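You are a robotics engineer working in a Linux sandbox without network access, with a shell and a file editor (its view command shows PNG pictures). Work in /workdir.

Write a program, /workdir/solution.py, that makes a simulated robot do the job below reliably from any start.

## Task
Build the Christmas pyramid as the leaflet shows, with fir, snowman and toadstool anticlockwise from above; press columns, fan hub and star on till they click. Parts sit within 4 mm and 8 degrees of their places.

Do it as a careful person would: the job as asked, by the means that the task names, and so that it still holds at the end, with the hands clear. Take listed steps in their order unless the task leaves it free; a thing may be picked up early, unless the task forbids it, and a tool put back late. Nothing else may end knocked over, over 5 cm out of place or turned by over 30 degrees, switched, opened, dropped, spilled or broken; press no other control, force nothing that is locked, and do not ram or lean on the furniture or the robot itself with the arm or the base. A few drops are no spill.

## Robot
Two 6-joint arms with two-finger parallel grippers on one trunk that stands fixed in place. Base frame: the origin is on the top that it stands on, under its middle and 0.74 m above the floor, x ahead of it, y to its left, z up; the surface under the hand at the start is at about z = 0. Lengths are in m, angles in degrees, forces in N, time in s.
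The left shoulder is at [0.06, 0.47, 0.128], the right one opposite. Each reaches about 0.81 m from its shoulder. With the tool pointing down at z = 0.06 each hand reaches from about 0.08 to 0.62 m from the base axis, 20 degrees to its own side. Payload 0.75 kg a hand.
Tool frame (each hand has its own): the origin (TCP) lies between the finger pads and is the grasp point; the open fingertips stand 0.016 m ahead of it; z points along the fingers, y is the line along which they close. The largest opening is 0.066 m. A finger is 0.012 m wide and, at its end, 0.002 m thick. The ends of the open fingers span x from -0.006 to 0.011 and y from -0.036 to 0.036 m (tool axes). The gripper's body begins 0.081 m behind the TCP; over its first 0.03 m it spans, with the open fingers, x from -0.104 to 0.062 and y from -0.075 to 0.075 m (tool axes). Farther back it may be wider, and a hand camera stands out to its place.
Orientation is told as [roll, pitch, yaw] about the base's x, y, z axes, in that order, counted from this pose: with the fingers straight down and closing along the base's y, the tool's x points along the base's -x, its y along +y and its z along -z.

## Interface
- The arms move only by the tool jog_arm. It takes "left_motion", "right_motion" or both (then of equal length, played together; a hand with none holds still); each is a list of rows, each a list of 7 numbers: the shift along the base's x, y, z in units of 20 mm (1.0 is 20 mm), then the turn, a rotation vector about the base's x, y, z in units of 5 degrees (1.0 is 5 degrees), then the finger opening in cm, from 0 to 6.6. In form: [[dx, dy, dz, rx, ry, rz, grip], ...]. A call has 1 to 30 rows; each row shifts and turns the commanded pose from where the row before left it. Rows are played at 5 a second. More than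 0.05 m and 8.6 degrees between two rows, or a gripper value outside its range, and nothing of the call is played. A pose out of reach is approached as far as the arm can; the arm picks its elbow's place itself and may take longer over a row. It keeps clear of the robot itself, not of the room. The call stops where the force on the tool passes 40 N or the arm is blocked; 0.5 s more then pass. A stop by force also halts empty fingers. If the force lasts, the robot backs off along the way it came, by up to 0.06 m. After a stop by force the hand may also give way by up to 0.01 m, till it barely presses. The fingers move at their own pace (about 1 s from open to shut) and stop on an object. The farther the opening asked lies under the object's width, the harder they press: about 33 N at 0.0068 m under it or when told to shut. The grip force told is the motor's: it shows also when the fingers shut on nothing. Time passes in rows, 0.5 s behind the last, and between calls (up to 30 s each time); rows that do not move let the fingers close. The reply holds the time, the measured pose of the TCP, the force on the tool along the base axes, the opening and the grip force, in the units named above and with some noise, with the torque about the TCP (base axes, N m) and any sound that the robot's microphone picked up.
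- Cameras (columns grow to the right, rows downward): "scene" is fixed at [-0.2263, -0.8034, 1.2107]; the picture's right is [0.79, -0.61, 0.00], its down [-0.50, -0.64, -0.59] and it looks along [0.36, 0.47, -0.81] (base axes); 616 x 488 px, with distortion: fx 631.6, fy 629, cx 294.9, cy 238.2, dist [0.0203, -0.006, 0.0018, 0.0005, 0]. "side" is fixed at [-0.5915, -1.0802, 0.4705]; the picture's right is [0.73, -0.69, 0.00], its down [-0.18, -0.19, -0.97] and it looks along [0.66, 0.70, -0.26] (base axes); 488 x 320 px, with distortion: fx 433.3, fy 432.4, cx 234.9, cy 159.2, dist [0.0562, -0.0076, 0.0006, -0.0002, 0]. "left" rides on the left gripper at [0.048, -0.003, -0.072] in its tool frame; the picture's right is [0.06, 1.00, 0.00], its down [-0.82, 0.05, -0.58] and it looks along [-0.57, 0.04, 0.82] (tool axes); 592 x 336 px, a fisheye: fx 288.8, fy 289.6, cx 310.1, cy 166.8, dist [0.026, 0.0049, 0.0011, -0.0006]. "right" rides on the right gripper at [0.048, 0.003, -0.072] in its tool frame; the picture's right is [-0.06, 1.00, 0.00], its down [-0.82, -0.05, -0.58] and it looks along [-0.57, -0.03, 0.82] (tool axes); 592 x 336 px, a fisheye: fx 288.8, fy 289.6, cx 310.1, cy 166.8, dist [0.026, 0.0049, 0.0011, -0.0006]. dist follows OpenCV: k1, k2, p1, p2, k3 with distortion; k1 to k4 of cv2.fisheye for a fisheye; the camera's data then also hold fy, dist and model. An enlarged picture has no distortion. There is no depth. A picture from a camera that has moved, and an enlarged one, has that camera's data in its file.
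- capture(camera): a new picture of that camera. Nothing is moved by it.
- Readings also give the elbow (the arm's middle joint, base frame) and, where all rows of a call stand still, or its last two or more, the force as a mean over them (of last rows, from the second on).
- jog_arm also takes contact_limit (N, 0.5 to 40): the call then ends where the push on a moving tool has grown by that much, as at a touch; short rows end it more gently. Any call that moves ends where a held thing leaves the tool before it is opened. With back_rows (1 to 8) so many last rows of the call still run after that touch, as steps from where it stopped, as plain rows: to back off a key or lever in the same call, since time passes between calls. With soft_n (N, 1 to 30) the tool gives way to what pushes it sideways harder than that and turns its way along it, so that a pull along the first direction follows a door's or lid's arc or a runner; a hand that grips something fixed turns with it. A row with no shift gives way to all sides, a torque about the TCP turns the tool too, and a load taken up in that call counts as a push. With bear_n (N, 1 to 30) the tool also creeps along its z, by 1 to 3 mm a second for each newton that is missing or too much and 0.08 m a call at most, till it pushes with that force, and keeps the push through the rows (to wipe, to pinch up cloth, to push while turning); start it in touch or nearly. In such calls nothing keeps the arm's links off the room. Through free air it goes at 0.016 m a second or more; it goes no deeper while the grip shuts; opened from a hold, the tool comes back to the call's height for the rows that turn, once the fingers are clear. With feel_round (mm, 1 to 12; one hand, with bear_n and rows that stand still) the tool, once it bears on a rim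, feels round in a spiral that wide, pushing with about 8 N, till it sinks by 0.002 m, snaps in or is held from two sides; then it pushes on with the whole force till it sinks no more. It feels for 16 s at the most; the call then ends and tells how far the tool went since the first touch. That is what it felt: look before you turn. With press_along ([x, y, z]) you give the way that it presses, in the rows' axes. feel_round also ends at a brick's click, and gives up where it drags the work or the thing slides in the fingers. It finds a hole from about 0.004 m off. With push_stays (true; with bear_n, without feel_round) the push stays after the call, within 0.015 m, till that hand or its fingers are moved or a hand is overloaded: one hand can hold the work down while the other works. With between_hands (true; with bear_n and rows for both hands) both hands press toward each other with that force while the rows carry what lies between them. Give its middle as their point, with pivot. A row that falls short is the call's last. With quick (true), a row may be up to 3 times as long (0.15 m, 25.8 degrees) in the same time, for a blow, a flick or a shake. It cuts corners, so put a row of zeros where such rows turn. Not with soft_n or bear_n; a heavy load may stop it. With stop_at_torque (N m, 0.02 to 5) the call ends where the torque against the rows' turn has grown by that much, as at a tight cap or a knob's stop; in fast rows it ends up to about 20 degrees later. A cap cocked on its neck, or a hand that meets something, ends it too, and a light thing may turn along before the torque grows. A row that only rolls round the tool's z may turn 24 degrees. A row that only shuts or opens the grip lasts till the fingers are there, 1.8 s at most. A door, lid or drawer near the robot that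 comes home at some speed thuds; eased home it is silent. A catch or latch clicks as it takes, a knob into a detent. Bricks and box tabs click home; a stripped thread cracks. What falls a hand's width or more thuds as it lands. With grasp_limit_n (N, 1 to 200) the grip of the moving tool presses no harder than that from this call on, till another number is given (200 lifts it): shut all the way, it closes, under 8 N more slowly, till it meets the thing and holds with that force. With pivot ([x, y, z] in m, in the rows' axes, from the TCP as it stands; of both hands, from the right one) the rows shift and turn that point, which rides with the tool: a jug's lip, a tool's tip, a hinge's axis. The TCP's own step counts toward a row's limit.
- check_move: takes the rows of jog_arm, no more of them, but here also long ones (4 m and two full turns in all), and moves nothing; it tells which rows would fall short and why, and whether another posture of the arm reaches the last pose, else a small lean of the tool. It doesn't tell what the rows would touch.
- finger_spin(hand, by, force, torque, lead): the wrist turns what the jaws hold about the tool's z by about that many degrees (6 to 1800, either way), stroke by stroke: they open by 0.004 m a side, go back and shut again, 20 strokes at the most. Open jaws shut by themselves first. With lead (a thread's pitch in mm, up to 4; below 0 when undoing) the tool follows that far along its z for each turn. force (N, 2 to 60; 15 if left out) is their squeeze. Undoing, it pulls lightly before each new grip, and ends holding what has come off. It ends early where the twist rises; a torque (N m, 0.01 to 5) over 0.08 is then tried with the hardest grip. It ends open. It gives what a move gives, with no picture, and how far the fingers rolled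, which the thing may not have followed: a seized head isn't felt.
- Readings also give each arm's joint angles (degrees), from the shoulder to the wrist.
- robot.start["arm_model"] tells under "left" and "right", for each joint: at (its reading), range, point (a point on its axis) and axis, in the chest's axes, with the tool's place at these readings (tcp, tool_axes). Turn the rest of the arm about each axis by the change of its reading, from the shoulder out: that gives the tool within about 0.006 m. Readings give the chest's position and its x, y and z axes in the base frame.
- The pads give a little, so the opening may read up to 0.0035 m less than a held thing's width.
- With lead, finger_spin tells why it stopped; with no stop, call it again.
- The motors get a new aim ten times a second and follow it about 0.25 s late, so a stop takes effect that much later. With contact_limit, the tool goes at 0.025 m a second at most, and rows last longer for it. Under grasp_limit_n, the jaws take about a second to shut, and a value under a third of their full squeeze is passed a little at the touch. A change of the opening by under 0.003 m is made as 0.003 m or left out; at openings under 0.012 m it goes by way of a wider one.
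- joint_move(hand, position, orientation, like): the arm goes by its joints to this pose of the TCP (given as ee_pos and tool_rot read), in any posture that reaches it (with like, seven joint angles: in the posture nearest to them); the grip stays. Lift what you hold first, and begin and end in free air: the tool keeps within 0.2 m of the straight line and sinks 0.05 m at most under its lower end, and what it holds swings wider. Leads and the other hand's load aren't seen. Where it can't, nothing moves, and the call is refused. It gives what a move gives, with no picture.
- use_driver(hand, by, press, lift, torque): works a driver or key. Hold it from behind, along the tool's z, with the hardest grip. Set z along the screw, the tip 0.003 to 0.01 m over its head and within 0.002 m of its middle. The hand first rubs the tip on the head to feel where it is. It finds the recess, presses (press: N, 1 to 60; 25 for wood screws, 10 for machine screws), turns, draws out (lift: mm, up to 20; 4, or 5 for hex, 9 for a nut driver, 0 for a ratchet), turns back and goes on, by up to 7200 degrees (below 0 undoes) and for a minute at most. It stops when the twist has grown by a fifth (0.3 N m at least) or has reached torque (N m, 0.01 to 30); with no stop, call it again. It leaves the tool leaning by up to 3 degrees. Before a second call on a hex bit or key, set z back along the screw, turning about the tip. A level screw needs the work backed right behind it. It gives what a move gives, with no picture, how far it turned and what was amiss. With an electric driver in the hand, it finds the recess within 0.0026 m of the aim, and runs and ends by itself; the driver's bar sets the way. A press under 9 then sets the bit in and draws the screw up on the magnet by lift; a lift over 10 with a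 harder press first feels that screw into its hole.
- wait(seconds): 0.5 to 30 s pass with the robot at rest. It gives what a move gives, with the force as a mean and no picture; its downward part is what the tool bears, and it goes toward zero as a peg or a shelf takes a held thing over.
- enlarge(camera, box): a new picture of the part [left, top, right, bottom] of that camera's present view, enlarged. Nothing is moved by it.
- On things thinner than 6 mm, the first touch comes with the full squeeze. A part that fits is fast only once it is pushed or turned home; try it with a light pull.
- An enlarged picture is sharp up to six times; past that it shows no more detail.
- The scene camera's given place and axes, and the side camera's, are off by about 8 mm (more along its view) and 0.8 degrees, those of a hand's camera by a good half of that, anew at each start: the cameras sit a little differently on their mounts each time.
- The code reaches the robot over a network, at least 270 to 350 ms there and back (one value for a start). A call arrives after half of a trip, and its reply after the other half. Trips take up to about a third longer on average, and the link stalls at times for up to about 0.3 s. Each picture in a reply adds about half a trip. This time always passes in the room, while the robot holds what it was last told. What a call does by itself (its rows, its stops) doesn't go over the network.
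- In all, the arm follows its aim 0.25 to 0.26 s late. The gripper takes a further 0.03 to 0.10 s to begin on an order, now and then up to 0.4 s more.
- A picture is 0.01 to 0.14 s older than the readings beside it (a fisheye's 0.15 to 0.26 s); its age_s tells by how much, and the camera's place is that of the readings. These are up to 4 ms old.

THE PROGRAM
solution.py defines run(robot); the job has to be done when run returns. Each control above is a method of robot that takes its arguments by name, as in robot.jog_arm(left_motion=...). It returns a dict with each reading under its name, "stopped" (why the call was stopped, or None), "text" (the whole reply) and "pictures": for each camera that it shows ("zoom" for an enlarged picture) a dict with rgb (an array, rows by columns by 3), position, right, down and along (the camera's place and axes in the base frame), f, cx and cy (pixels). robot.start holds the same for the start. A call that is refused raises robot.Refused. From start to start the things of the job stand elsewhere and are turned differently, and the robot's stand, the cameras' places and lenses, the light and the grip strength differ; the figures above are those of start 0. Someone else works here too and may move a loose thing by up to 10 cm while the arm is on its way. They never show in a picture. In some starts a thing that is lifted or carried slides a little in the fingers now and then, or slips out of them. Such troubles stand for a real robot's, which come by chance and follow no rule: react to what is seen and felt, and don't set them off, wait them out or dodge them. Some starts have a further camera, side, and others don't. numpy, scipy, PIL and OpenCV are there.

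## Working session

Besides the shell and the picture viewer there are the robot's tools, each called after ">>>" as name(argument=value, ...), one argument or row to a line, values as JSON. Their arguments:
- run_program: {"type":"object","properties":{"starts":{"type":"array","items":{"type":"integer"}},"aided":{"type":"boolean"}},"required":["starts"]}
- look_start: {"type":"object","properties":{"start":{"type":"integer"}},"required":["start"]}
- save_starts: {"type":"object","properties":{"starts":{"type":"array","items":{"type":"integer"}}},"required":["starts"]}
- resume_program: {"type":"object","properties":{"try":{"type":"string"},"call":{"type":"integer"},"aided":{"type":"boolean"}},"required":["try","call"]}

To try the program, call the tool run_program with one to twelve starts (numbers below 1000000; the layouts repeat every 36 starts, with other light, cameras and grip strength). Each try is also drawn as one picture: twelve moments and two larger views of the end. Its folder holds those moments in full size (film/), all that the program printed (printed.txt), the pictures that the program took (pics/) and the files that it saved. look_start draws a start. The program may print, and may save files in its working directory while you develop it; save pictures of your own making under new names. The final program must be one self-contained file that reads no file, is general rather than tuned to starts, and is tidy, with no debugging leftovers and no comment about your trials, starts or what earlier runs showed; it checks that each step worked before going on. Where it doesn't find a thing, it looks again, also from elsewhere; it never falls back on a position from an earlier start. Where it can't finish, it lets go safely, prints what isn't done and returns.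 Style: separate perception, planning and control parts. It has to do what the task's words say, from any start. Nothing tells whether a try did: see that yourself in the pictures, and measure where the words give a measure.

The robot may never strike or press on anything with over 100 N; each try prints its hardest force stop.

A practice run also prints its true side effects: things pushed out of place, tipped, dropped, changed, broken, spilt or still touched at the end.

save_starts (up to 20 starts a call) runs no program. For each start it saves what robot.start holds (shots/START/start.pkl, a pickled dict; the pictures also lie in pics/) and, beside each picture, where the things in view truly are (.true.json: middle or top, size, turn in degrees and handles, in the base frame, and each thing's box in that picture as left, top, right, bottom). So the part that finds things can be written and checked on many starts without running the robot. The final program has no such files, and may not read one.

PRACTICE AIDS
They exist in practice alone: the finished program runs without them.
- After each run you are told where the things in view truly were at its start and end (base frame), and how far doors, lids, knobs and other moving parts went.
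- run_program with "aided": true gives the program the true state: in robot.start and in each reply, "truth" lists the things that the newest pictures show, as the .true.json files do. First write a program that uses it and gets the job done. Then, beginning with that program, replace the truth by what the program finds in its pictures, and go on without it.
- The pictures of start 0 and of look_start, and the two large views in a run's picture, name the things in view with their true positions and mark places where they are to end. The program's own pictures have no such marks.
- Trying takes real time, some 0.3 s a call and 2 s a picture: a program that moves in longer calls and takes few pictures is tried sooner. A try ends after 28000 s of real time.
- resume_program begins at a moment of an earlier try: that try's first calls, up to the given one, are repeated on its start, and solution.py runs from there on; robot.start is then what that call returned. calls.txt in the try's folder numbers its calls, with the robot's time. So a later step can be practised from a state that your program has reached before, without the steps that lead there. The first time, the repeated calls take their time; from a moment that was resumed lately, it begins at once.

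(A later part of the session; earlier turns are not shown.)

View /tmp/a0.png

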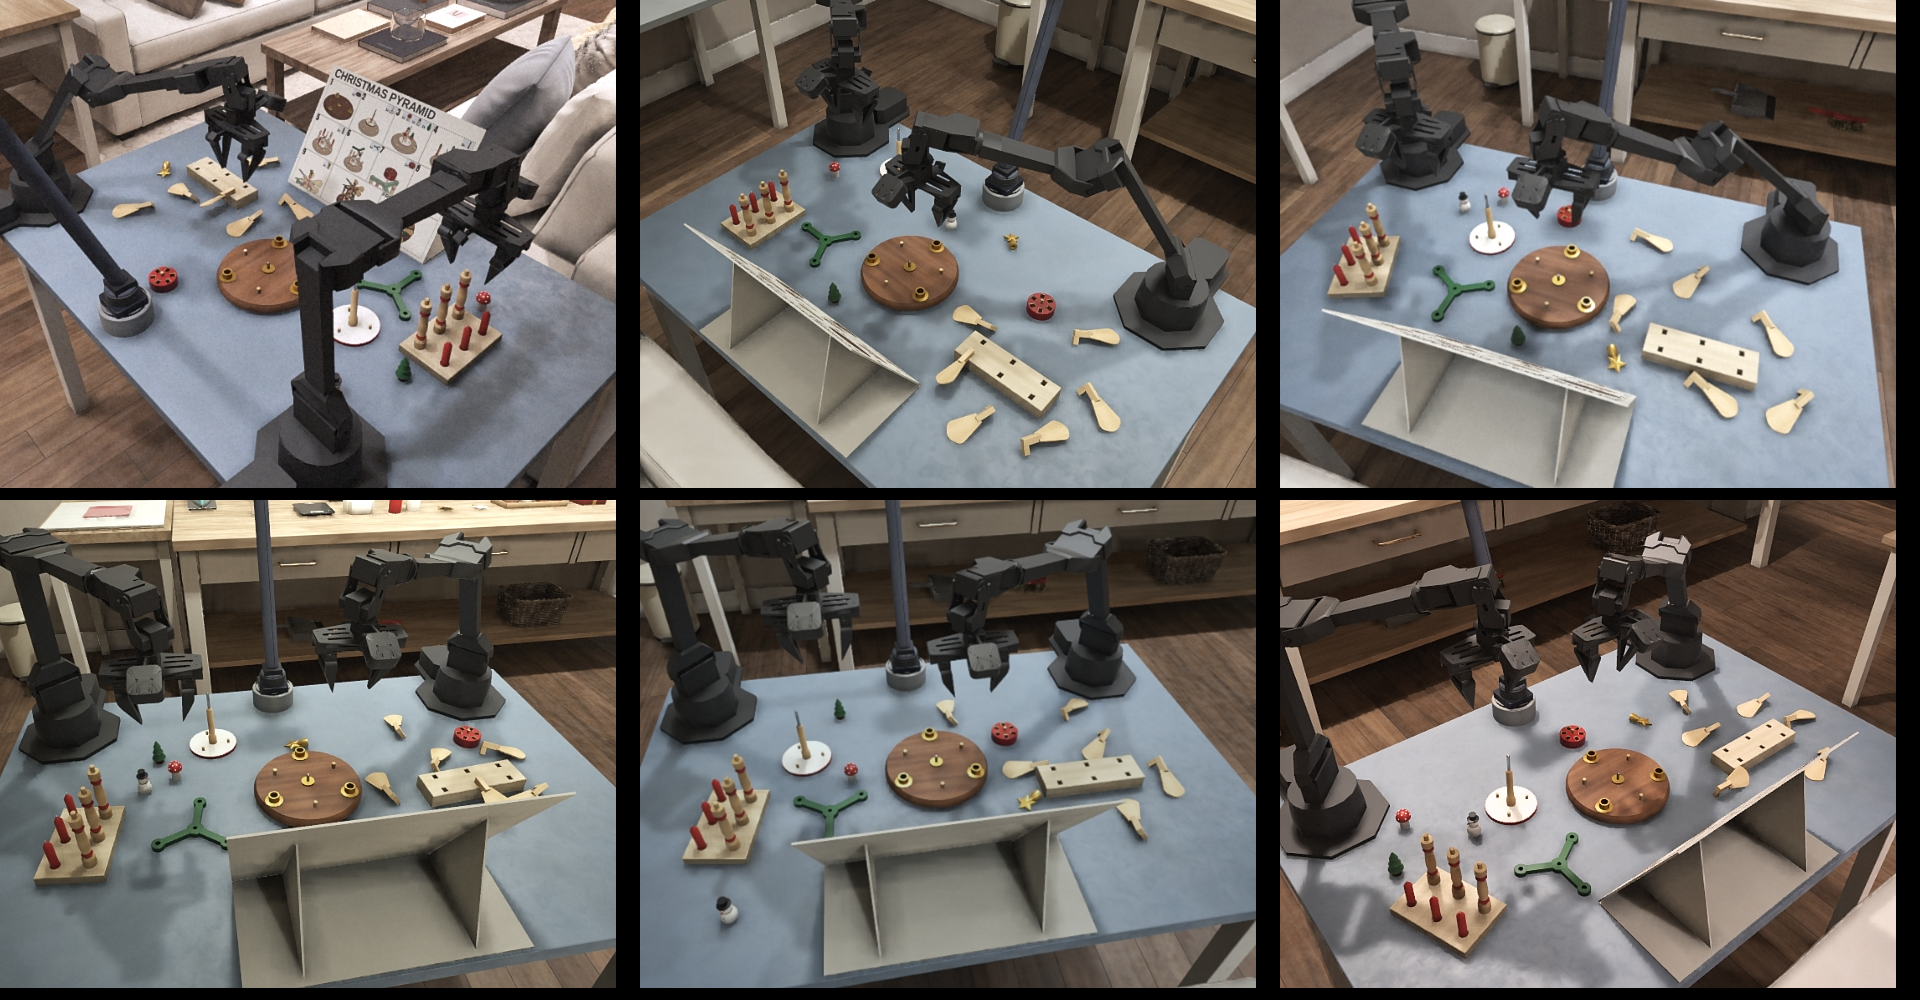

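View /tmp/a1.png

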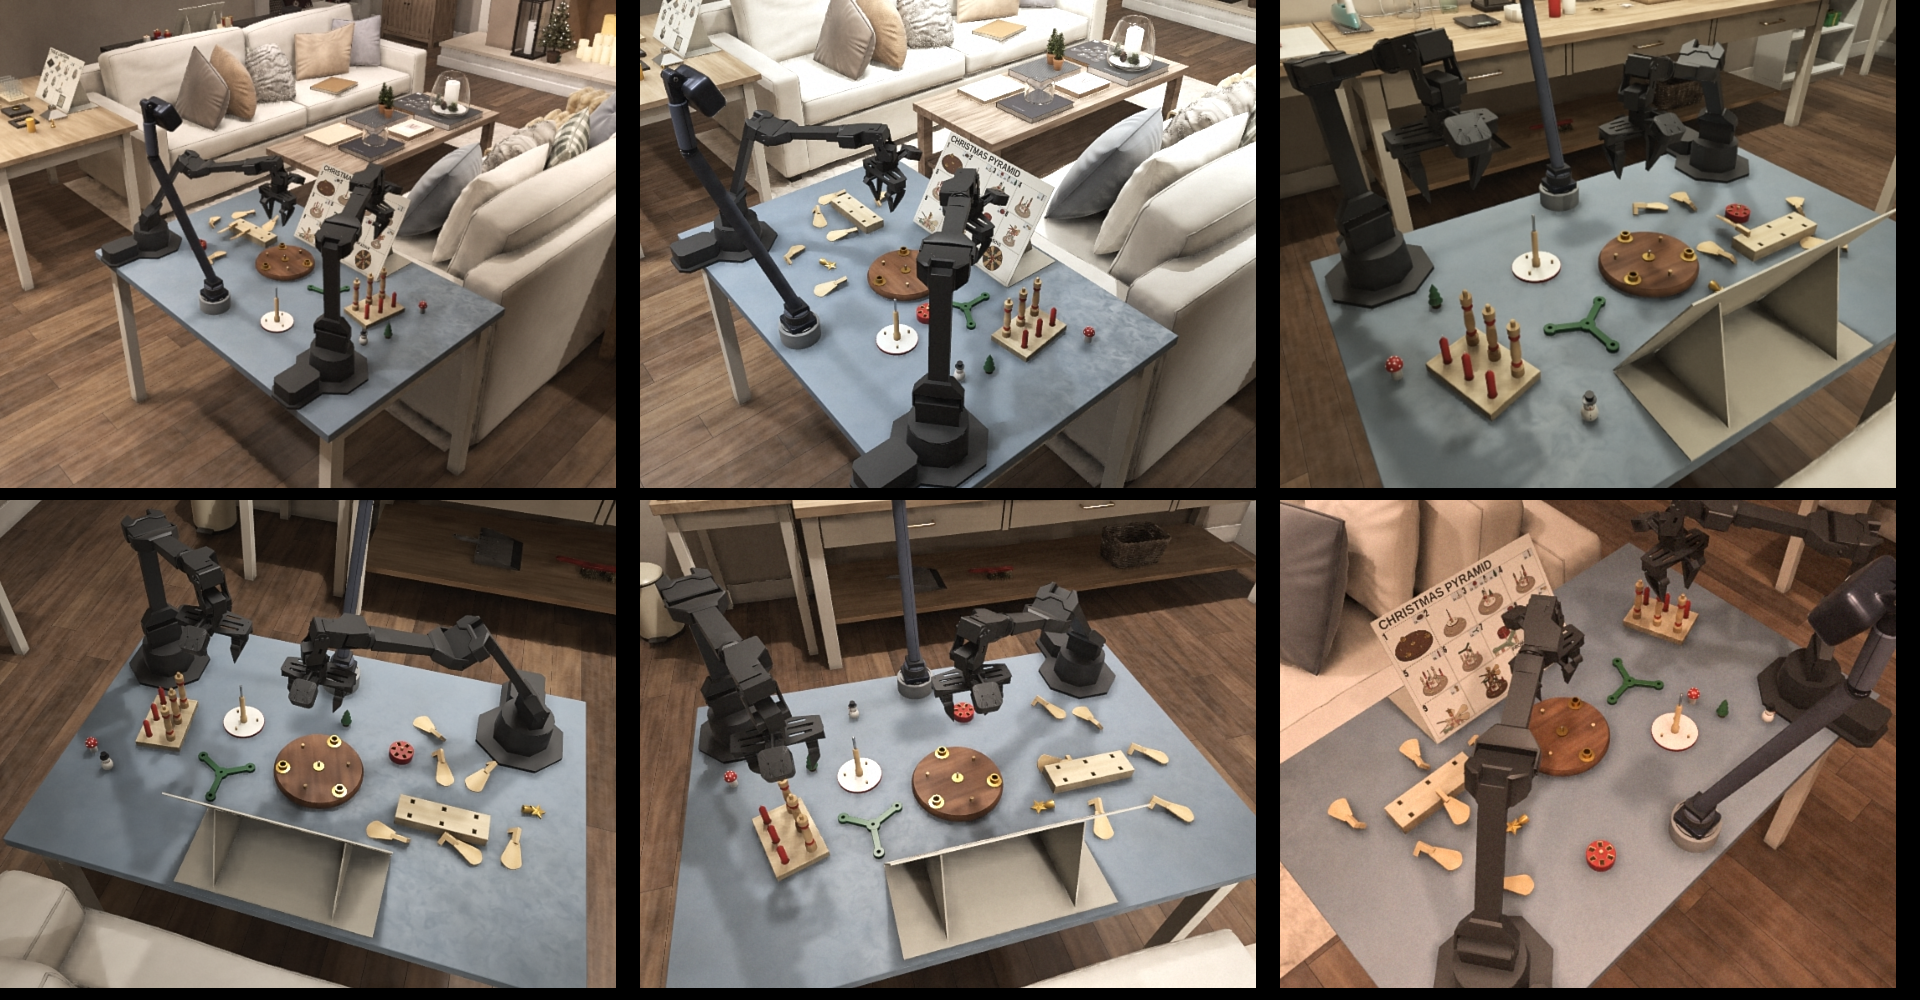

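>>> run_program(
  starts=[0],
  aided=true,
)

```text
start 0: the program ran to its end; ended at 4 s after 9 calls; force stops 0; side effects: none; picture: runs/002_start0/film.png
truly, at the start (base frame, m): round pyramid base middle [0.318, -0.042, 0.023], turned -90.0 degrees; spindle turntable middle [0.136, -0.144, 0.068], turned -100.0 degrees; little fir middle [0.082, -0.054, 0.028], turned 179.0 degrees; little snowman middle [0.164, -0.294, 0.026], turned -10.0 degrees; little toadstool middle [0.2, -0.526, 0.021], turned 90.0 degrees; thin taper middle [0.377, -0.455, 0.04], turned -94.0 degrees; thin taper middle [0.432, -0.459, 0.04], turned -94.0 degrees; thin taper middle [0.487, -0.462, 0.04], turned -94.0 degrees; three-armed yoke middle [0.374, -0.258, 0.006], turned -94.0 degrees; fan vane middle [0.237, 0.387, 0.008], turned -71.0 degrees; fan vane middle [0.427, 0.34, 0.03], turned 0.0 degrees; fan vane middle [0.123, 0.239, 0.008], turned 178.0 degrees; fan vane middle [0.429, 0.236, 0.008], turned 69.0 degrees; fan vane middle [0.267, 0.268, 0.008], turned 153.0 degrees; fan vane middle [0.464, 0.425, 0.008], turned 10.0 degrees; turned column middle [0.38, -0.399, 0.078], turned -94.0 degrees
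truly, at the end (base frame, m): round pyramid base middle [0.318, -0.042, 0.023], turned -90.0 degrees; spindle turntable middle [0.136, -0.144, 0.068], turned -100.0 degrees; little fir middle [0.082, -0.054, 0.028], turned 179.0 degrees; little snowman middle [0.164, -0.294, 0.026], turned -10.0 degrees; little toadstool middle [0.2, -0.526, 0.021], turned 90.0 degrees; thin taper middle [0.377, -0.455, 0.04], turned -94.0 degrees; thin taper middle [0.432, -0.459, 0.04], turned -94.0 degrees; thin taper middle [0.487, -0.462, 0.04], turned -94.0 degrees; three-armed yoke middle [0.374, -0.258, 0.006], turned -94.0 degrees; fan vane middle [0.237, 0.387, 0.008], turned -71.0 degrees; fan vane middle [0.427, 0.34, 0.03], turned 0.0 degrees; fan vane middle [0.123, 0.239, 0.008], turned 178.0 degrees; fan vane middle [0.429, 0.236, 0.008], turned 69.0 degrees; fan vane middle [0.267, 0.268, 0.008], turned 153.0 degrees; fan vane middle [0.464, 0.425, 0.008], turned 10.0 degrees; turned column middle [0.38, -0.399, 0.078], turned -94.0 degrees
0, 'tilt': 0, 'foot_top_z': [0.0, 0.135]}, {'name': 'little fir', 'centre': [0.082, -0.054, 0.028], 'size': [0.028, 0.028, 0.055], 'yaw': 179.0, 'tilt': 0, 'foot_top_z': [0.0, 0.055]}, {'name': 'little snowman', 'centre': [0.164, -0.294, 0.026], 'size': [0.027, 0.027, 0.052], 'yaw': -10.0, 'tilt': 0, 'foot_top_z': [0.0, 0.052]}, {'name': 'little toadstool', 'centre': [0.2, -0.526, 0.021], 'size': [0.028, 0.028, 0.041], 'yaw': 90.0, 'tilt': 0, 'foot_top_z': [0.0, 0.041]}, {'name': 'thin taper', 'centre': [0.377, -0.455, 0.04], 'size': [0.014, 0.014, 0.068], 'yaw': -94.0, 'tilt': 0, 'foot_top_z': [0.006, 0.074]}, {'name': 'thin taper', 'centre': [0.432, -0.459, 0.04], 'size': [0.014, 0.014, 0.068], 'yaw': -94.0, 'tilt': 0, 'foot_top_z':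 [0.006, 0.074]}, {'name': 'thin taper', 'centre': [0.487, -0.462, 0.04], 'size': [0.014, 0.014, 0.068], 'yaw': -94.0, 'tilt': 0, 'foot_top_z': [0.006, 0.074]}, {'name': 'three-armed yoke', 'centre': [0.374, -0.258, 0.006], 'size': [0.143, 0.127, 0.011], 'yaw': -94.0, 'tilt': 0, 'foot_top_z': [0.0, 0.011]}, {'name': 'fan vane', 'centre': [0.237, 0.387, 0.008], 'size': [0.095, 0.04, 0.036], 'yaw': -71.0, 'tilt': 40, 'foot_top_z': [-0.028, 0.043]}, {'name': 'fan vane', 'centre': [0.427, 0.34, 0.03], 'size': [0.095, 0.04, 0.036], 'yaw': 0.0, 'tilt': 2, 'foot_top_z': [0.011, 0.049]}, {'name': 'fan vane', 'centre': [0.123, 0.239, 0.008], 'size': [0.095, 0.04, 0.036], 'yaw': 178.0, 'tilt': 40, 'foot_top_z': [-0.028, 0.043]}, {'name': 'fan vane', 'centre': [0.429, 0.236, 0.008], 'size': [0.095, 0.04, 0.036], 'yaw': 69.0, 'tilt': 40, 'foot_top_z': [-0.028, 0.043]}, {'name': 'fan vane', 'centre': [0.267, 0.268, 0.008], 'size': [0.095, 0.04, 0.036], 'yaw': 153.0, 'tilt': 40, 'foot_top_z': [-0.028, 0.043]}, {'name': 'fan vane', 'centre': [0.464, 0.425, 0.008], 'size': [0.095, 0.04, 0.036], 'yaw': 10.0, 'tilt': 40, 'foot_top_z': [-0.028, 0.043]}, {'name': 'turned column', 'centre': [0.38, -0.399, 0.078], 'size': [0.022, 0.022, 0.118], 'yaw': -94.0, 'tilt': 0, 'foot_top_z': [0.019, 0.137]}]
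['Refused', '__class__', '__delattr__', '__dict__', '__dir__', '__doc__', '__eq__', '__firstlineno__', '__format__', '__ge__', '__getattr__', '__getattribute__', '__getstate__', '__gt__', '__hash__', '__init__', '__init_subclass__', '__le__', '__lt__', '__module__', '__ne__', '__new__', '__reduce__', '__reduce_ex__', '__repr__', '__setattr__', '__sizeof__', '__static_attributes__', '__str__', '__subclasshook__', '__weakref__', '_answer', '_n', 'start']
```

```bash
cd /workdir; ls -R runs | head -60; head -c 1500 runs/002_start0/printed.txt; python3 -c "
from PIL import Image
import glob
for f in sorted(glob.glob('runs/002_start0/pics/*.png')): print(f, Image.open(f).size)"
```

```text
runs:
002_start0

runs/002_start0:
calls.txt
film
film.png
pics
printed.txt
solution.py

runs/002_start0/film:
00_0s.png
01_0s.png
02_0s.png
03_0s.png
04_0s.png
05_0s.png
06_4s.png
07_4s.png
08_4s.png
09_4s.png
10_4s.png
11_4s.png

runs/002_start0/pics:
000_left.json
000_left.png
000_right.json
000_right.png
000_scene.json
000_scene.png
000_side.json
000_side.png
001_zoom.json
001_zoom.png
002_zoom.json
002_zoom.png
003_zoom.json
003_zoom.png
004_zoom.json
004_zoom.png
005_zoom.json
005_zoom.png
006_zoom.json
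006_zoom.png
007_zoom.json
007_zoom.png
008_zoom.json
008_zoom.png
009_zoom.json
009_zoom.png
4.42 times; it has an f, cx and cy of its own
{'position': array([-0.2263, -0.8034,  1.2107]), 'right': array([ 0.7894, -0.6139,  0.    ]), 'down': array([-0.4954, -0.637 , -0.5906]), 'along': array([ 0.3626,  0.4662, -0.8069]), 'f': 2791.4, 'cx': -288.0, 'cy': -51.8, 'age_s': 0.094, 'rgb': (488, 616, 3)}
dict_keys(['stopped', 'text', '4.42 times; it has an f, cx and cy of its own', 'truth', 'pictures'])
[{'name': 'round pyramid base', 'centre': [0.318, -0.042, 0.023], 'size': [0.21, 0.21, 0.045], 'yaw': -90.0, 'tilt': 0, 'foot_top_z': [0.0, 0.045]}, {'name': 'spindle turntable', 'centre': [0.136, -0.144, 0.068], 'size': [0.103, 0.103, 0.135], 'yaw': -100.0, 'tilt': 0, 'foot_top_z': [0.0, 0.135]}, {'name': 'little fir', 'centre': [0.082, -0.054, 0.028], 'size': [0.028, 0.028, 0.055], 'yaw': 179.0, 'tilt': 0, 'foot_top_z': [0.0, 0.055]}, {'name': 'little snowman', 'centre': [0.164, -0.294, 0.026], 'size': [0.027, 0.027, 0.052], 'yaw': -10.0, 'tilt': 0, 'foot_top_z': [0.0, 0.052]}, {'name': 'little toadstool', 'centre': [0.2, -0.526, 0.021], 'size': [0.028, 0.028, 0.041], 'yaw': 90.0, 'tilt': 0, 'foot_top_z': [0.0, 0.041]}, {'name': 'thin taper', 'centre': [0.377, -0.455, 0.04], 'size': [0.014, 0.014, 0.068], 'yaw': -94.0, 'tilt': 0, 'foot_top_z': [0.006, 0.074]}, {'name': 'thin taper', 'centre': [0.432, -0.459, 0.04], 'size': [0.014, 0.014, 0.068], 'yaw': -94.0, 'tilt': 0, 'foot_top_z': [0.006, 0.074]}, {'name': 'thin taper', 'centre': [0.487, -0.462, 0.04], 'size': [0.014, 0.runs/002_start0/pics/000_left.png (592, 336)
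runs/002_start0/pics/000_right.png (592, 336)
runs/002_start0/pics/000_scene.png (616, 488)
runs/002_start0/pics/000_side.png (488, 320)
runs/002_start0/pics/001_zoom.png (616, 488)
runs/002_start0/pics/002_zoom.png (616, 488)
runs/002_start0/pics/003_zoom.png (616, 488)
runs/002_start0/pics/004_zoom.png (616, 488)
runs/002_start0/pics/005_zoom.png (616, 488)
runs/002_start0/pics/006_zoom.png (616, 488)
runs/002_start0/pics/007_zoom.png (616, 488)
runs/002_start0/pics/008_zoom.png (616, 488)
runs/002_start0/pics/009_zoom.png (616, 488)
```

```bash
cd /workdir; mkdir -p tools; cat > tools/mont.py <<'E'
#!/usr/bin/env python3
"""mont.py out cols scale files..."""
import sys
from PIL import Image, ImageDraw
out,cols,scale=sys.argv[1],int(sys.argv[2]),float(sys.argv[3]); fs=sys.argv[4:]
ims=[Image.open(f).convert('RGB') for f in fs]
ims=[m.resize((int(m.width*scale),int(m.height*scale)),Image.LANCZOS) if scale!=1 else m for m in ims]
w=max(m.width for m in ims); h=max(m.height for m in ims)
W=Image.new('RGB',(w*cols,h*((len(ims)+cols-1)//cols)))
d=ImageDraw.Draw(W)
for i,m in enumerate(ims):
    W.paste(m,((i%cols)*w,(i//cols)*h)); d.text(((i%cols)*w+3,(i//cols)*h+2),fs[i].split('/')[-1][:-4],fill=(0,255,0))
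W.save(out)
E
python3 tools/mont.py /tmp/a.png 3 1 runs/002_start0/pics/00[1-9]_zoom.png
```

```text
(no output)
```

View /tmp/a.png

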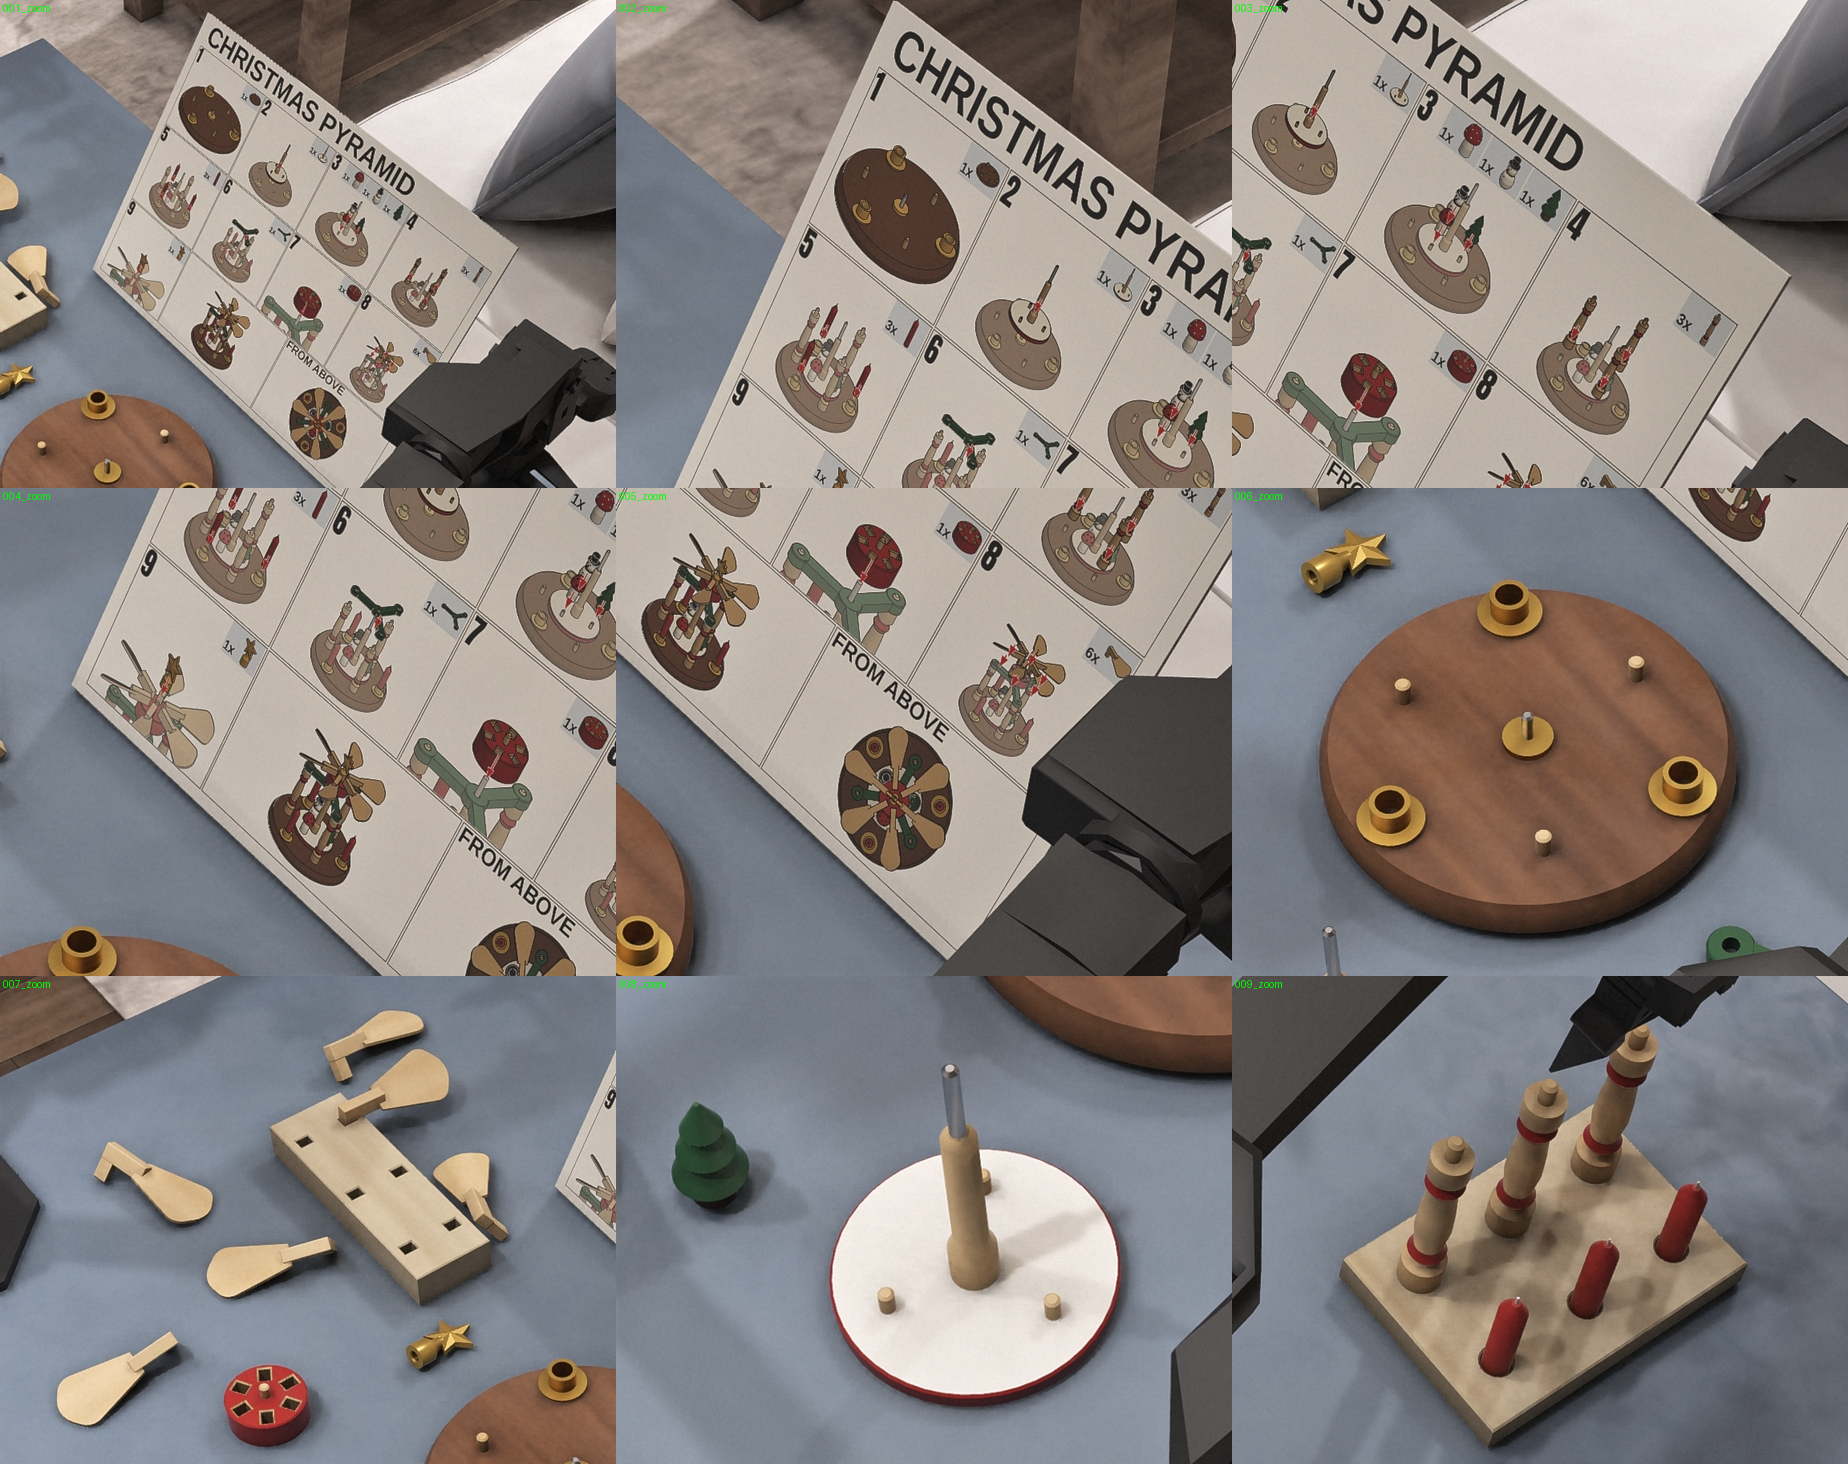

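```bash
cd /workdir; python3 -c "
import pickle,json,glob,collections,numpy as np
D=collections.defaultdict(list)
for i in range(20):
    s=pickle.load(open(f'shots/{i}/start.pkl','rb'))
    seen={}
    for f in glob.glob(f'shots/{i}/pics/*.true.json'):
        for t in json.load(open(f))['things']:
            seen[(t['name'],tuple(t['centre']))]=t
    for t in seen.values(): D[t['name']].append((i,t))
    print(i,len(seen),list(s['pictures']),s['pictures']['scene']['position'],s['pictures']['scene']['f'],s['left_ee_pos'],s['right_ee_pos'],s['pictures']['left']['f'],s['pictures']['left']['cx'],s['pictures']['left']['cy'])
for n,l in D.items():
    c=np.array([t['centre'] for i,t in l])
    print(n,len(l),c.min(0),c.max(0),set(tuple(t['size']) for i,t in l),collections.Counter((t['tilt'],t['centre'][2]) for i,t in l))
for n in ['round pyramid base','spindle turntable','three-armed yoke','turned column']:
    print(n,[(i,t['centre'][:2],t['yaw']) for i,t in D[n]])
"
```

```text
0 16 ['scene', 'right', 'left', 'side'] [-0.2263 -0.8034  1.2107] 631.6 [0.396, 0.4696, 0.2623] [0.3766, -0.4104, 0.2685] 288.8 310.1 166.8
1 16 ['scene', 'right', 'left', 'side'] [ 0.6141 -0.6459  0.8477] 515.6 [0.2841, 0.0466, 0.2646] [0.3605, -0.21, 0.218] 288.8 310.1 166.8
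2 16 ['scene', 'right', 'left', 'side'] [-0.5207 -0.7991  0.8403] 671.3 [0.3457, 0.0724, 0.2477] [0.3477, -0.2305, 0.219] 288.8 310.1 166.8
3 16 ['scene', 'right', 'left', 'side'] [-0.5447  1.1109  1.2049] 671.3 [0.287, 0.0144, 0.2148] [0.3072, -0.2846, 0.3106] 288.8 310.1 166.8
4 16 ['scene', 'right', 'left', 'side'] [0.0457 0.5162 0.9895] 429.1 [0.2874, -0.0058, 0.215] [0.4439, -0.386, 0.2171] 288.8 310.1 166.8
5 16 ['scene', 'right', 'left', 'side'] [-0.5029 -1.1828  1.1036] 671.3 [0.3402, 0.0899, 0.2167] [0.3114, -0.1672, 0.2719] 288.8 310.1 166.8
6 16 ['scene', 'right', 'left', 'side'] [-0.3719 -0.8913  0.9413] 671.3 [0.2877, 0.0081, 0.2157] [0.3947, -0.4717, 0.2099] 288.8 310.1 166.8
7 16 ['scene', 'right', 'left', 'side'] [1.0522 0.6973 1.0737] 671.3 [0.3482, 0.055, 0.215] [0.2881, -0.2047, 0.2938] 288.8 310.1 166.8
8 16 ['scene', 'right', 'left', 'side'] [0.9449 0.2537 0.797 ] 491.4 [0.3511, 0.0279, 0.2142] [0.3316, -0.2543, 0.2436] 288.8 310.1 166.8
9 16 ['scene', 'right', 'left', 'side'] [ 1.0719 -0.1386  0.6872] 506.1 [0.3411, 0.0917, 0.2372] [0.35, -0.2273, 0.2173] 288.8 310.1 166.8
10 16 ['scene', 'right', 'left', 'side'] [ 1.0832 -0.0933  0.7732] 514.7 [0.3413, 0.0873, 0.2162] [0.3094, -0.1714, 0.2893] 288.8 310.1 166.8
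11 16 ['scene', 'right', 'left', 'side'] [ 1.0604 -0.6907  0.9492] 670.7 [0.2869, 0.0337, 0.2577] [0.2764, -0.2207, 0.3095] 288.8 310.1 166.8
12 16 ['scene', 'right', 'left', 'side'] [-0.9875 -1.4813  1.2928] 671.3 [0.2871, 0.0208, 0.2163] [0.3566, -0.3283, 0.282] 288.8 310.1 166.8
13 16 ['scene', 'right', 'left', 'side'] [-0.5074 -1.1697  1.1652] 671.3 [0.3378, 0.1001, 0.2153] [0.3587, -0.2127, 0.2171] 288.8 310.1 166.8
14 16 ['scene', 'right', 'left', 'side'] [ 1.0196 -0.5766  0.6877] 523.2 [0.2869, 0.01, 0.2146] [0.3499, -0.3756, 0.3178] 288.8 310.1 166.8
15 16 ['scene', 'right', 'left', 'side'] [1.1563 0.2256 1.1764] 619.8 [0.2872, 0.0098, 0.2153] [0.2862, -0.209, 0.297] 288.8 310.1 166.8
16 16 ['scene', 'right', 'left', 'side'] [ 1.0242 -0.2218  0.8864] 480.7 [0.3503, 0.0359, 0.2145] [0.4144, -0.3256, 0.2177] 288.8 310.1 166.8
17 16 ['scene', 'right', 'left', 'side'] [-0.3152  0.6237  1.2052] 671.3 [0.3461, 0.0669, 0.216] [0.3261, -0.2616, 0.2684] 288.8 310.1 166.8
18 16 ['scene', 'right', 'left', 'side'] [1.0362 0.1937 0.8294] 462.9 [0.3395, 0.0954, 0.2168] [0.3053, -0.1783, 0.2895] 288.8 310.1 166.8
19 16 ['scene', 'right', 'left', 'side'] [ 0.7834 -0.756   0.6736] 545.5 [0.3506, 0.0358, 0.2147] [0.2741, -0.2238, 0.3066] 288.8 310.1 166.8
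round pyramid base 20 [ 0.273 -0.095  0.023] [0.381 0.073 0.023] {(0.21, 0.21, 0.045)} Counter({(0, 0.023): 20})
spindle turntable 20 [ 0.088 -0.369  0.068] [ 0.304 -0.075  0.068] {(0.103, 0.103, 0.135)} Counter({(0, 0.068): 20})
little fir 20 [ 0.082 -0.574  0.028] [0.538 0.049 0.028] {(0.028, 0.028, 0.055)} Counter({(0, 0.028): 20})
little snowman 20 [ 0.058 -0.535  0.026] [ 0.603 -0.026  0.026] {(0.027, 0.027, 0.052)} Counter({(0, 0.026): 20})
little toadstool 20 [ 0.081 -0.526  0.021] [ 0.541 -0.151  0.021] {(0.028, 0.028, 0.041)} Counter({(0, 0.021): 20})
thin taper 60 [ 0.22  -0.486  0.04 ] [ 0.574 -0.343  0.04 ] {(0.014, 0.014, 0.068)} Counter({(0, 0.04): 60})
three-armed yoke 20 [ 0.306 -0.295  0.006] [ 0.518 -0.16   0.006] {(0.143, 0.127, 0.011)} Counter({(0, 0.006): 20})
fan vane 120 [0.099 0.036 0.008] [0.561 0.519 0.03 ] {(0.095, 0.04, 0.036)} Counter({(40, 0.008): 101, (2, 0.03): 12, (86, 0.013): 2, (32, 0.025): 1, (25, 0.015): 1, (15, 0.014): 1, (151, 0.012): 1, (39, 0.008): 1})
turned column 20 [ 0.215 -0.43   0.078] [ 0.462 -0.287  0.078] {(0.022, 0.022, 0.118)} Counter({(0, 0.078): 20})
round pyramid base [(0, [0.318, -0.042], -90.0), (1, [0.294, 0.073], -96.0), (2, [0.381, 0.027], -178.0), (3, [0.346, 0.015], -89.0), (4, [0.379, 0.016], -98.0), (5, [0.378, 0.04], 176.0), (6, [0.273, -0.095], 4.0), (7, [0.34, 0.006], -92.0), (8, [0.34, 0.02], -90.0), (9, [0.34, 0.02], -90.0), (10, [0.335, 0.023], -89.0), (11, [0.34, 0.02], -90.0), (12, [0.327, 0.028], -94.0), (13, [0.341, 0.02], -93.0), (14, [0.34, 0.02], -90.0), (15, [0.309, 0.023], 19.0), (16, [0.366, 0.014], -80.0), (17, [0.352, 0.029], -94.0), (18, [0.38, 0.056], -89.0), (19, [0.362, -0.038], -86.0)]
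spindle turntable [(0, [0.136, -0.144], -100.0), (1, [0.239, -0.14], 139.0), (2, [0.178, -0.075], -64.0), (3, [0.118, -0.126], -20.0), (4, [0.186, -0.369], -57.0), (5, [0.269, -0.217], 56.0), (6, [0.304, -0.305], -95.0), (7, [0.089, -0.261], -77.0), (8, [0.253, -0.173], -93.0), (9, [0.154, -0.157], 170.0), (10, [0.254, -0.243], 179.0), (11, [0.249, -0.179], 169.0), (12, [0.088, -0.203], -9.0), (13, [0.176, -0.166], 85.0), (14, [0.217, -0.183], -81.0), (15, [0.21, -0.2], 76.0), (16, [0.282, -0.202], -8.0), (17, [0.189, -0.161], -78.0), (18, [0.279, -0.169], -122.0), (19, [0.148, -0.108], 164.0)]
three-armed yoke [(0, [0.374, -0.258], -94.0), (1, [0.439, -0.16], -92.0), (2, [0.518, -0.206], -85.0), (3, [0.448, -0.198], -86.0), (4, [0.422, -0.207], -96.0), (5, [0.426, -0.165], -86.0), (6, [0.447, -0.295], -90.0), (7, [0.392, -0.223], 177.0), (8, [0.435, -0.179], -91.0), (9, [0.418, -0.217], -158.0), (10, [0.432, -0.196], -92.0), (11, [0.447, -0.199], -88.0), (12, [0.306, -0.19], 15.0), (13, [0.401, -0.183], -89.0), (14, [0.442, -0.185], -83.0), (15, [0.397, -0.195], -90.0), (16, [0.447, -0.195], -90.0), (17, [0.376, -0.202], -112.0), (18, [0.436, -0.19], -88.0), (19, [0.405, -0.245], -89.0)]
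turned column [(0, [0.38, -0.399], -94.0), (1, [0.36, -0.287], -90.0), (2, [0.441, -0.331], -97.0), (3, [0.369, -0.394], -75.0), (4, [0.338, -0.328], -94.0), (5, [0.451, -0.383], -60.0), (6, [0.346, -0.43], -90.0), (7, [0.385, -0.339], -90.0), (8, [0.36, -0.38], -69.0), (9, [0.36, -0.357], -96.0), (10, [0.368, -0.343], -100.0), (11, [0.332, -0.397], -71.0), (12, [0.301, -0.336], -98.0), (13, [0.384, -0.334], -84.0), (14, [0.366, -0.386], -71.0), (15, [0.215, -0.358], -84.0), (16, [0.355, -0.358], -73.0), (17, [0.387, -0.397], -71.0), (18, [0.462, -0.352], -95.0), (19, [0.407, -0.406], -94.0)]
```

```bash
cd /workdir; cat > solution.py <<'E'
import numpy as np, time, os
def run(robot):
    print(os.getcwd(), os.listdir('.'), os.path.exists('/workdir/tools'), os.cpu_count())
    t0=time.time()
    def j(rows,**k):
        r=robot.jog_arm(right_motion=rows,**k)
        print(len(rows),np.round(np.sum(rows,0)[:6]*[20,20,20,5,5,5],2),'t',r['time_s'],r['right_ee_pos'],r['right_tool_rot'],r['right_ft_force'],r['right_finger_gap'],r['stopped'],list(r['pictures']),round(time.time()-t0,1))
        return r
    r=j([[0,0,0,0,0,0,6.6]])
    print(r['text'])
    j([[0,0,0,0,0,0,6.6]]*3)
    for k in range(2): j([[-1,0,0,0,0,0,6.6]]*3)
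    for k in range(2): j([[0,1,0,0,0,0,6.6]]*3)
    j([[0,0,0,0,0,0,6.6]]*3)
    for ax in range(3):
      for s in (1,-1):
        for k in range(7):
            row=[0,0,0,0,0,0,6.6]; row[ax]=s*0.05
            j([row])
    for ax in range(3,6):
      for s in (1,-1):
        for k in range(4):
            row=[0,0,0,0,0,0,6.6]; row[ax]=s*0.2
            j([row])
    r=robot.capture(camera='right'); print(r['text'],time.time()-t0)
    r=robot.enlarge(camera='right',box=[200,100,400,220]); print(r['text'],time.time()-t0)
    r=robot.wait(seconds=1); print(r['text'],time.time()-t0)
    r=robot.check_move(right_motion=[[20,0,0,0,0,0,6.6]]); print(r,time.time()-t0)
    r=robot.check_move(right_motion=[[1,0,0,0,0,0,6.6]]); print(r,time.time()-t0)
    r=robot.check_move(right_motion=[[0,0,0,0,18,0,6.6],[0,0,0,0,0,18,6.6]]); print(r,time.time()-t0)
E
```

```text
(no output)
```

>>> run_program(
  starts=[0],
)

```text
start 0: the program ran to its end; ended at 82 s after 79 calls; force stops 0; side effects: none; picture: runs/003_start0/film.png
truly, at the start (base frame, m): round pyramid base middle [0.318, -0.042, 0.023], turned -90.0 degrees; spindle turntable middle [0.136, -0.144, 0.068], turned -100.0 degrees; little fir middle [0.082, -0.054, 0.028], turned 179.0 degrees; little snowman middle [0.164, -0.294, 0.026], turned -10.0 degrees; little toadstool middle [0.2, -0.526, 0.021], turned 90.0 degrees; thin taper middle [0.377, -0.455, 0.04], turned -94.0 degrees; thin taper middle [0.432, -0.459, 0.04], turned -94.0 degrees; thin taper middle [0.487, -0.462, 0.04], turned -94.0 degrees; three-armed yoke middle [0.374, -0.258, 0.006], turned -94.0 degrees; fan vane middle [0.237, 0.387, 0.008], turned -71.0 degrees; fan vane middle [0.427, 0.34, 0.03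], turned 0.0 degrees; fan vane middle [0.123, 0.239, 0.008], turned 178.0 degrees; fan vane middle [0.429, 0.236, 0.008], turned 69.0 degrees; fan vane middle [0.267, 0.268, 0.008], turned 153.0 degrees; fan vane middle [0.464, 0.425, 0.008], turned 10.0 degrees; turned column middle [0.38, -0.399, 0.078], turned -94.0 degrees
truly, at the end (base frame, m): round pyramid base middle [0.318, -0.042, 0.023], turned -90.0 degrees; spindle turntable middle [0.136, -0.144, 0.068], turned -100.0 degrees; little fir middle [0.082, -0.054, 0.028], turned 179.0 degrees; little snowman middle [0.164, -0.294, 0.026], turned -10.0 degrees; little toadstool middle [0.2, -0.526, 0.021], turned 90.0 degrees; thin taper middle [0.377, -0.455, 0.04], turned -94.0 degrees; thin taper middle [0.432, -0.459, 0.04], turned -94.0 degrees; thin taper middle [0.487, -0.462, 0.04], turned -94.0 degrees; three-armed yoke middle [0.374, -0.258, 0.006], turned -94.0 degrees; fan vane middle [0.237, 0.387, 0.008], turned -71.0 degrees; fan vane middle [0.427, 0.34, 0.03], turned 0.0 degrees; fan vane middle [0.123, 0.239, 0.008], turned 178.0 degrees; fan vane middle [0.429, 0.236, 0.008], turned 69.0 degrees; fan vane middle [0.267, 0.268, 0.008], turned 153.0 degrees; fan vane middle [0.464, 0.425, 0.008], turned 10.0 degrees; turned column middle [0.38, -0.399, 0.078], turned -94.0 degrees
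. 1.] t 74.1 [0.2586, -0.2903, 0.2695] [-0.7, 0.8, 3.1] [2.2, 1.9, 1.2] 0.066 None [] 34.7
1 [ 0.  0.  0.  0.  0. -1.] t 75.2 [0.2585, -0.2903, 0.2694] [-0.7, 0.8, 3.0] [3.6, 2.2, 2.0] 0.066 None [] 35.1
1 [ 0.  0.  0.  0.  0. -1.] t 76.2 [0.2583, -0.2903, 0.2694] [-0.7, 0.8, 1.6] [4.0, 1.8, 1.3] 0.066 None [] 35.5
1 [ 0.  0.  0.  0.  0. -1.] t 77.2 [0.2577, -0.2897, 0.2693] [-0.8, 0.8, 0.9] [3.2, 2.9, 2.5] 0.066 None [] 35.9
1 [ 0.  0.  0.  0.  0. -1.] t 78.2 [0.258, -0.2901, 0.2692] [-0.9, 0.7, -0.2] [3.6, 1.7, 3.1] 0.066 None [] 36.3
taken 37.68385171890259
2.80 times; it has an f, cx and cy of its own 38.76780366897583
time_s: 81.0
left_ee_pos: [0.3955, 0.4697, 0.2622]
left_tool_rot: [-0.1, 1.1, -0.2]
left_ft_force: [-0.7, 0.0, 0.3]
left_mean force: [0.03, -0.04, -0.11]
left_moment: [-0.01, 0.0, 0.03]
left_finger_gap: 0.066
left_finger_force: 0.1
left_joint angles: [0.0, -3.5, 0.0, 87.6, 0.1, 97.0, -0.2]
left_elbow: [0.1009, 0.4699, 0.4309]
right_ee_pos: [0.2576, -0.29, 0.2691]
right_tool_rot: [-0.9, 0.8, -0.2]
right_ft_force: [2.4, 2.1, 1.4]
right_mean force: [3.02, 2.16, 1.28]
right_moment: [-0.02, -0.09, 0.05]
right_finger_gap: 0.066
right_finger_force: 0.0
right_joint angles: [42.4, -16.2, 0.0, 99.3, -0.1, 98.1, 42.5]
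right_elbow: [0.0401, -0.488, 0.433]
chest position: [0.0, 0.0001, 0.1279]
chest axes: [[1.0, 0.0, 0.0], [0.0, 1.0, 0.0], [0.0, 0.0, 1.0]] 39.414467573165894
{'stopped': None, 'text': 'right hand would fall short: row 1 (row 1: joint 5 at its end (1 is at the shoulder); short by 0.132 m and 0.0 degrees; no clear posture reaches the last pose from here)', 'right hand would fall short': 'row 1 (row 1: joint 5 at its end (1 is at the shoulder); short by 0.132 m and 0.0 degrees; no clear posture reaches the last pose from here)', 'pictures': {}} 39.61116671562195
{'stopped': None, 'text': 'every row is in reach', 'every row is in reach': '', 'pictures': {}} 39.76458811759949
{'stopped': None, 'text': 'right hand would fall short: row 1, 2 (row 1: joint 5 at its end (1 is at the shoulder); short by 0.001 m and 48.0 degrees; no clear posture reaches the last pose from here; it does with the tool turned by [21.0, 0.0, 21.0] degrees about the base axes)', 'right hand would fall short': 'row 1, 2 (row 1: joint 5 at its end (1 is at the shoulder); short by 0.001 m and 48.0 degrees; no clear posture reaches the last pose from here; it does with the tool turned by [21.0, 0.0, 21.0] degrees about the base axes)', 'pictures': {}} 40.02574825286865
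```

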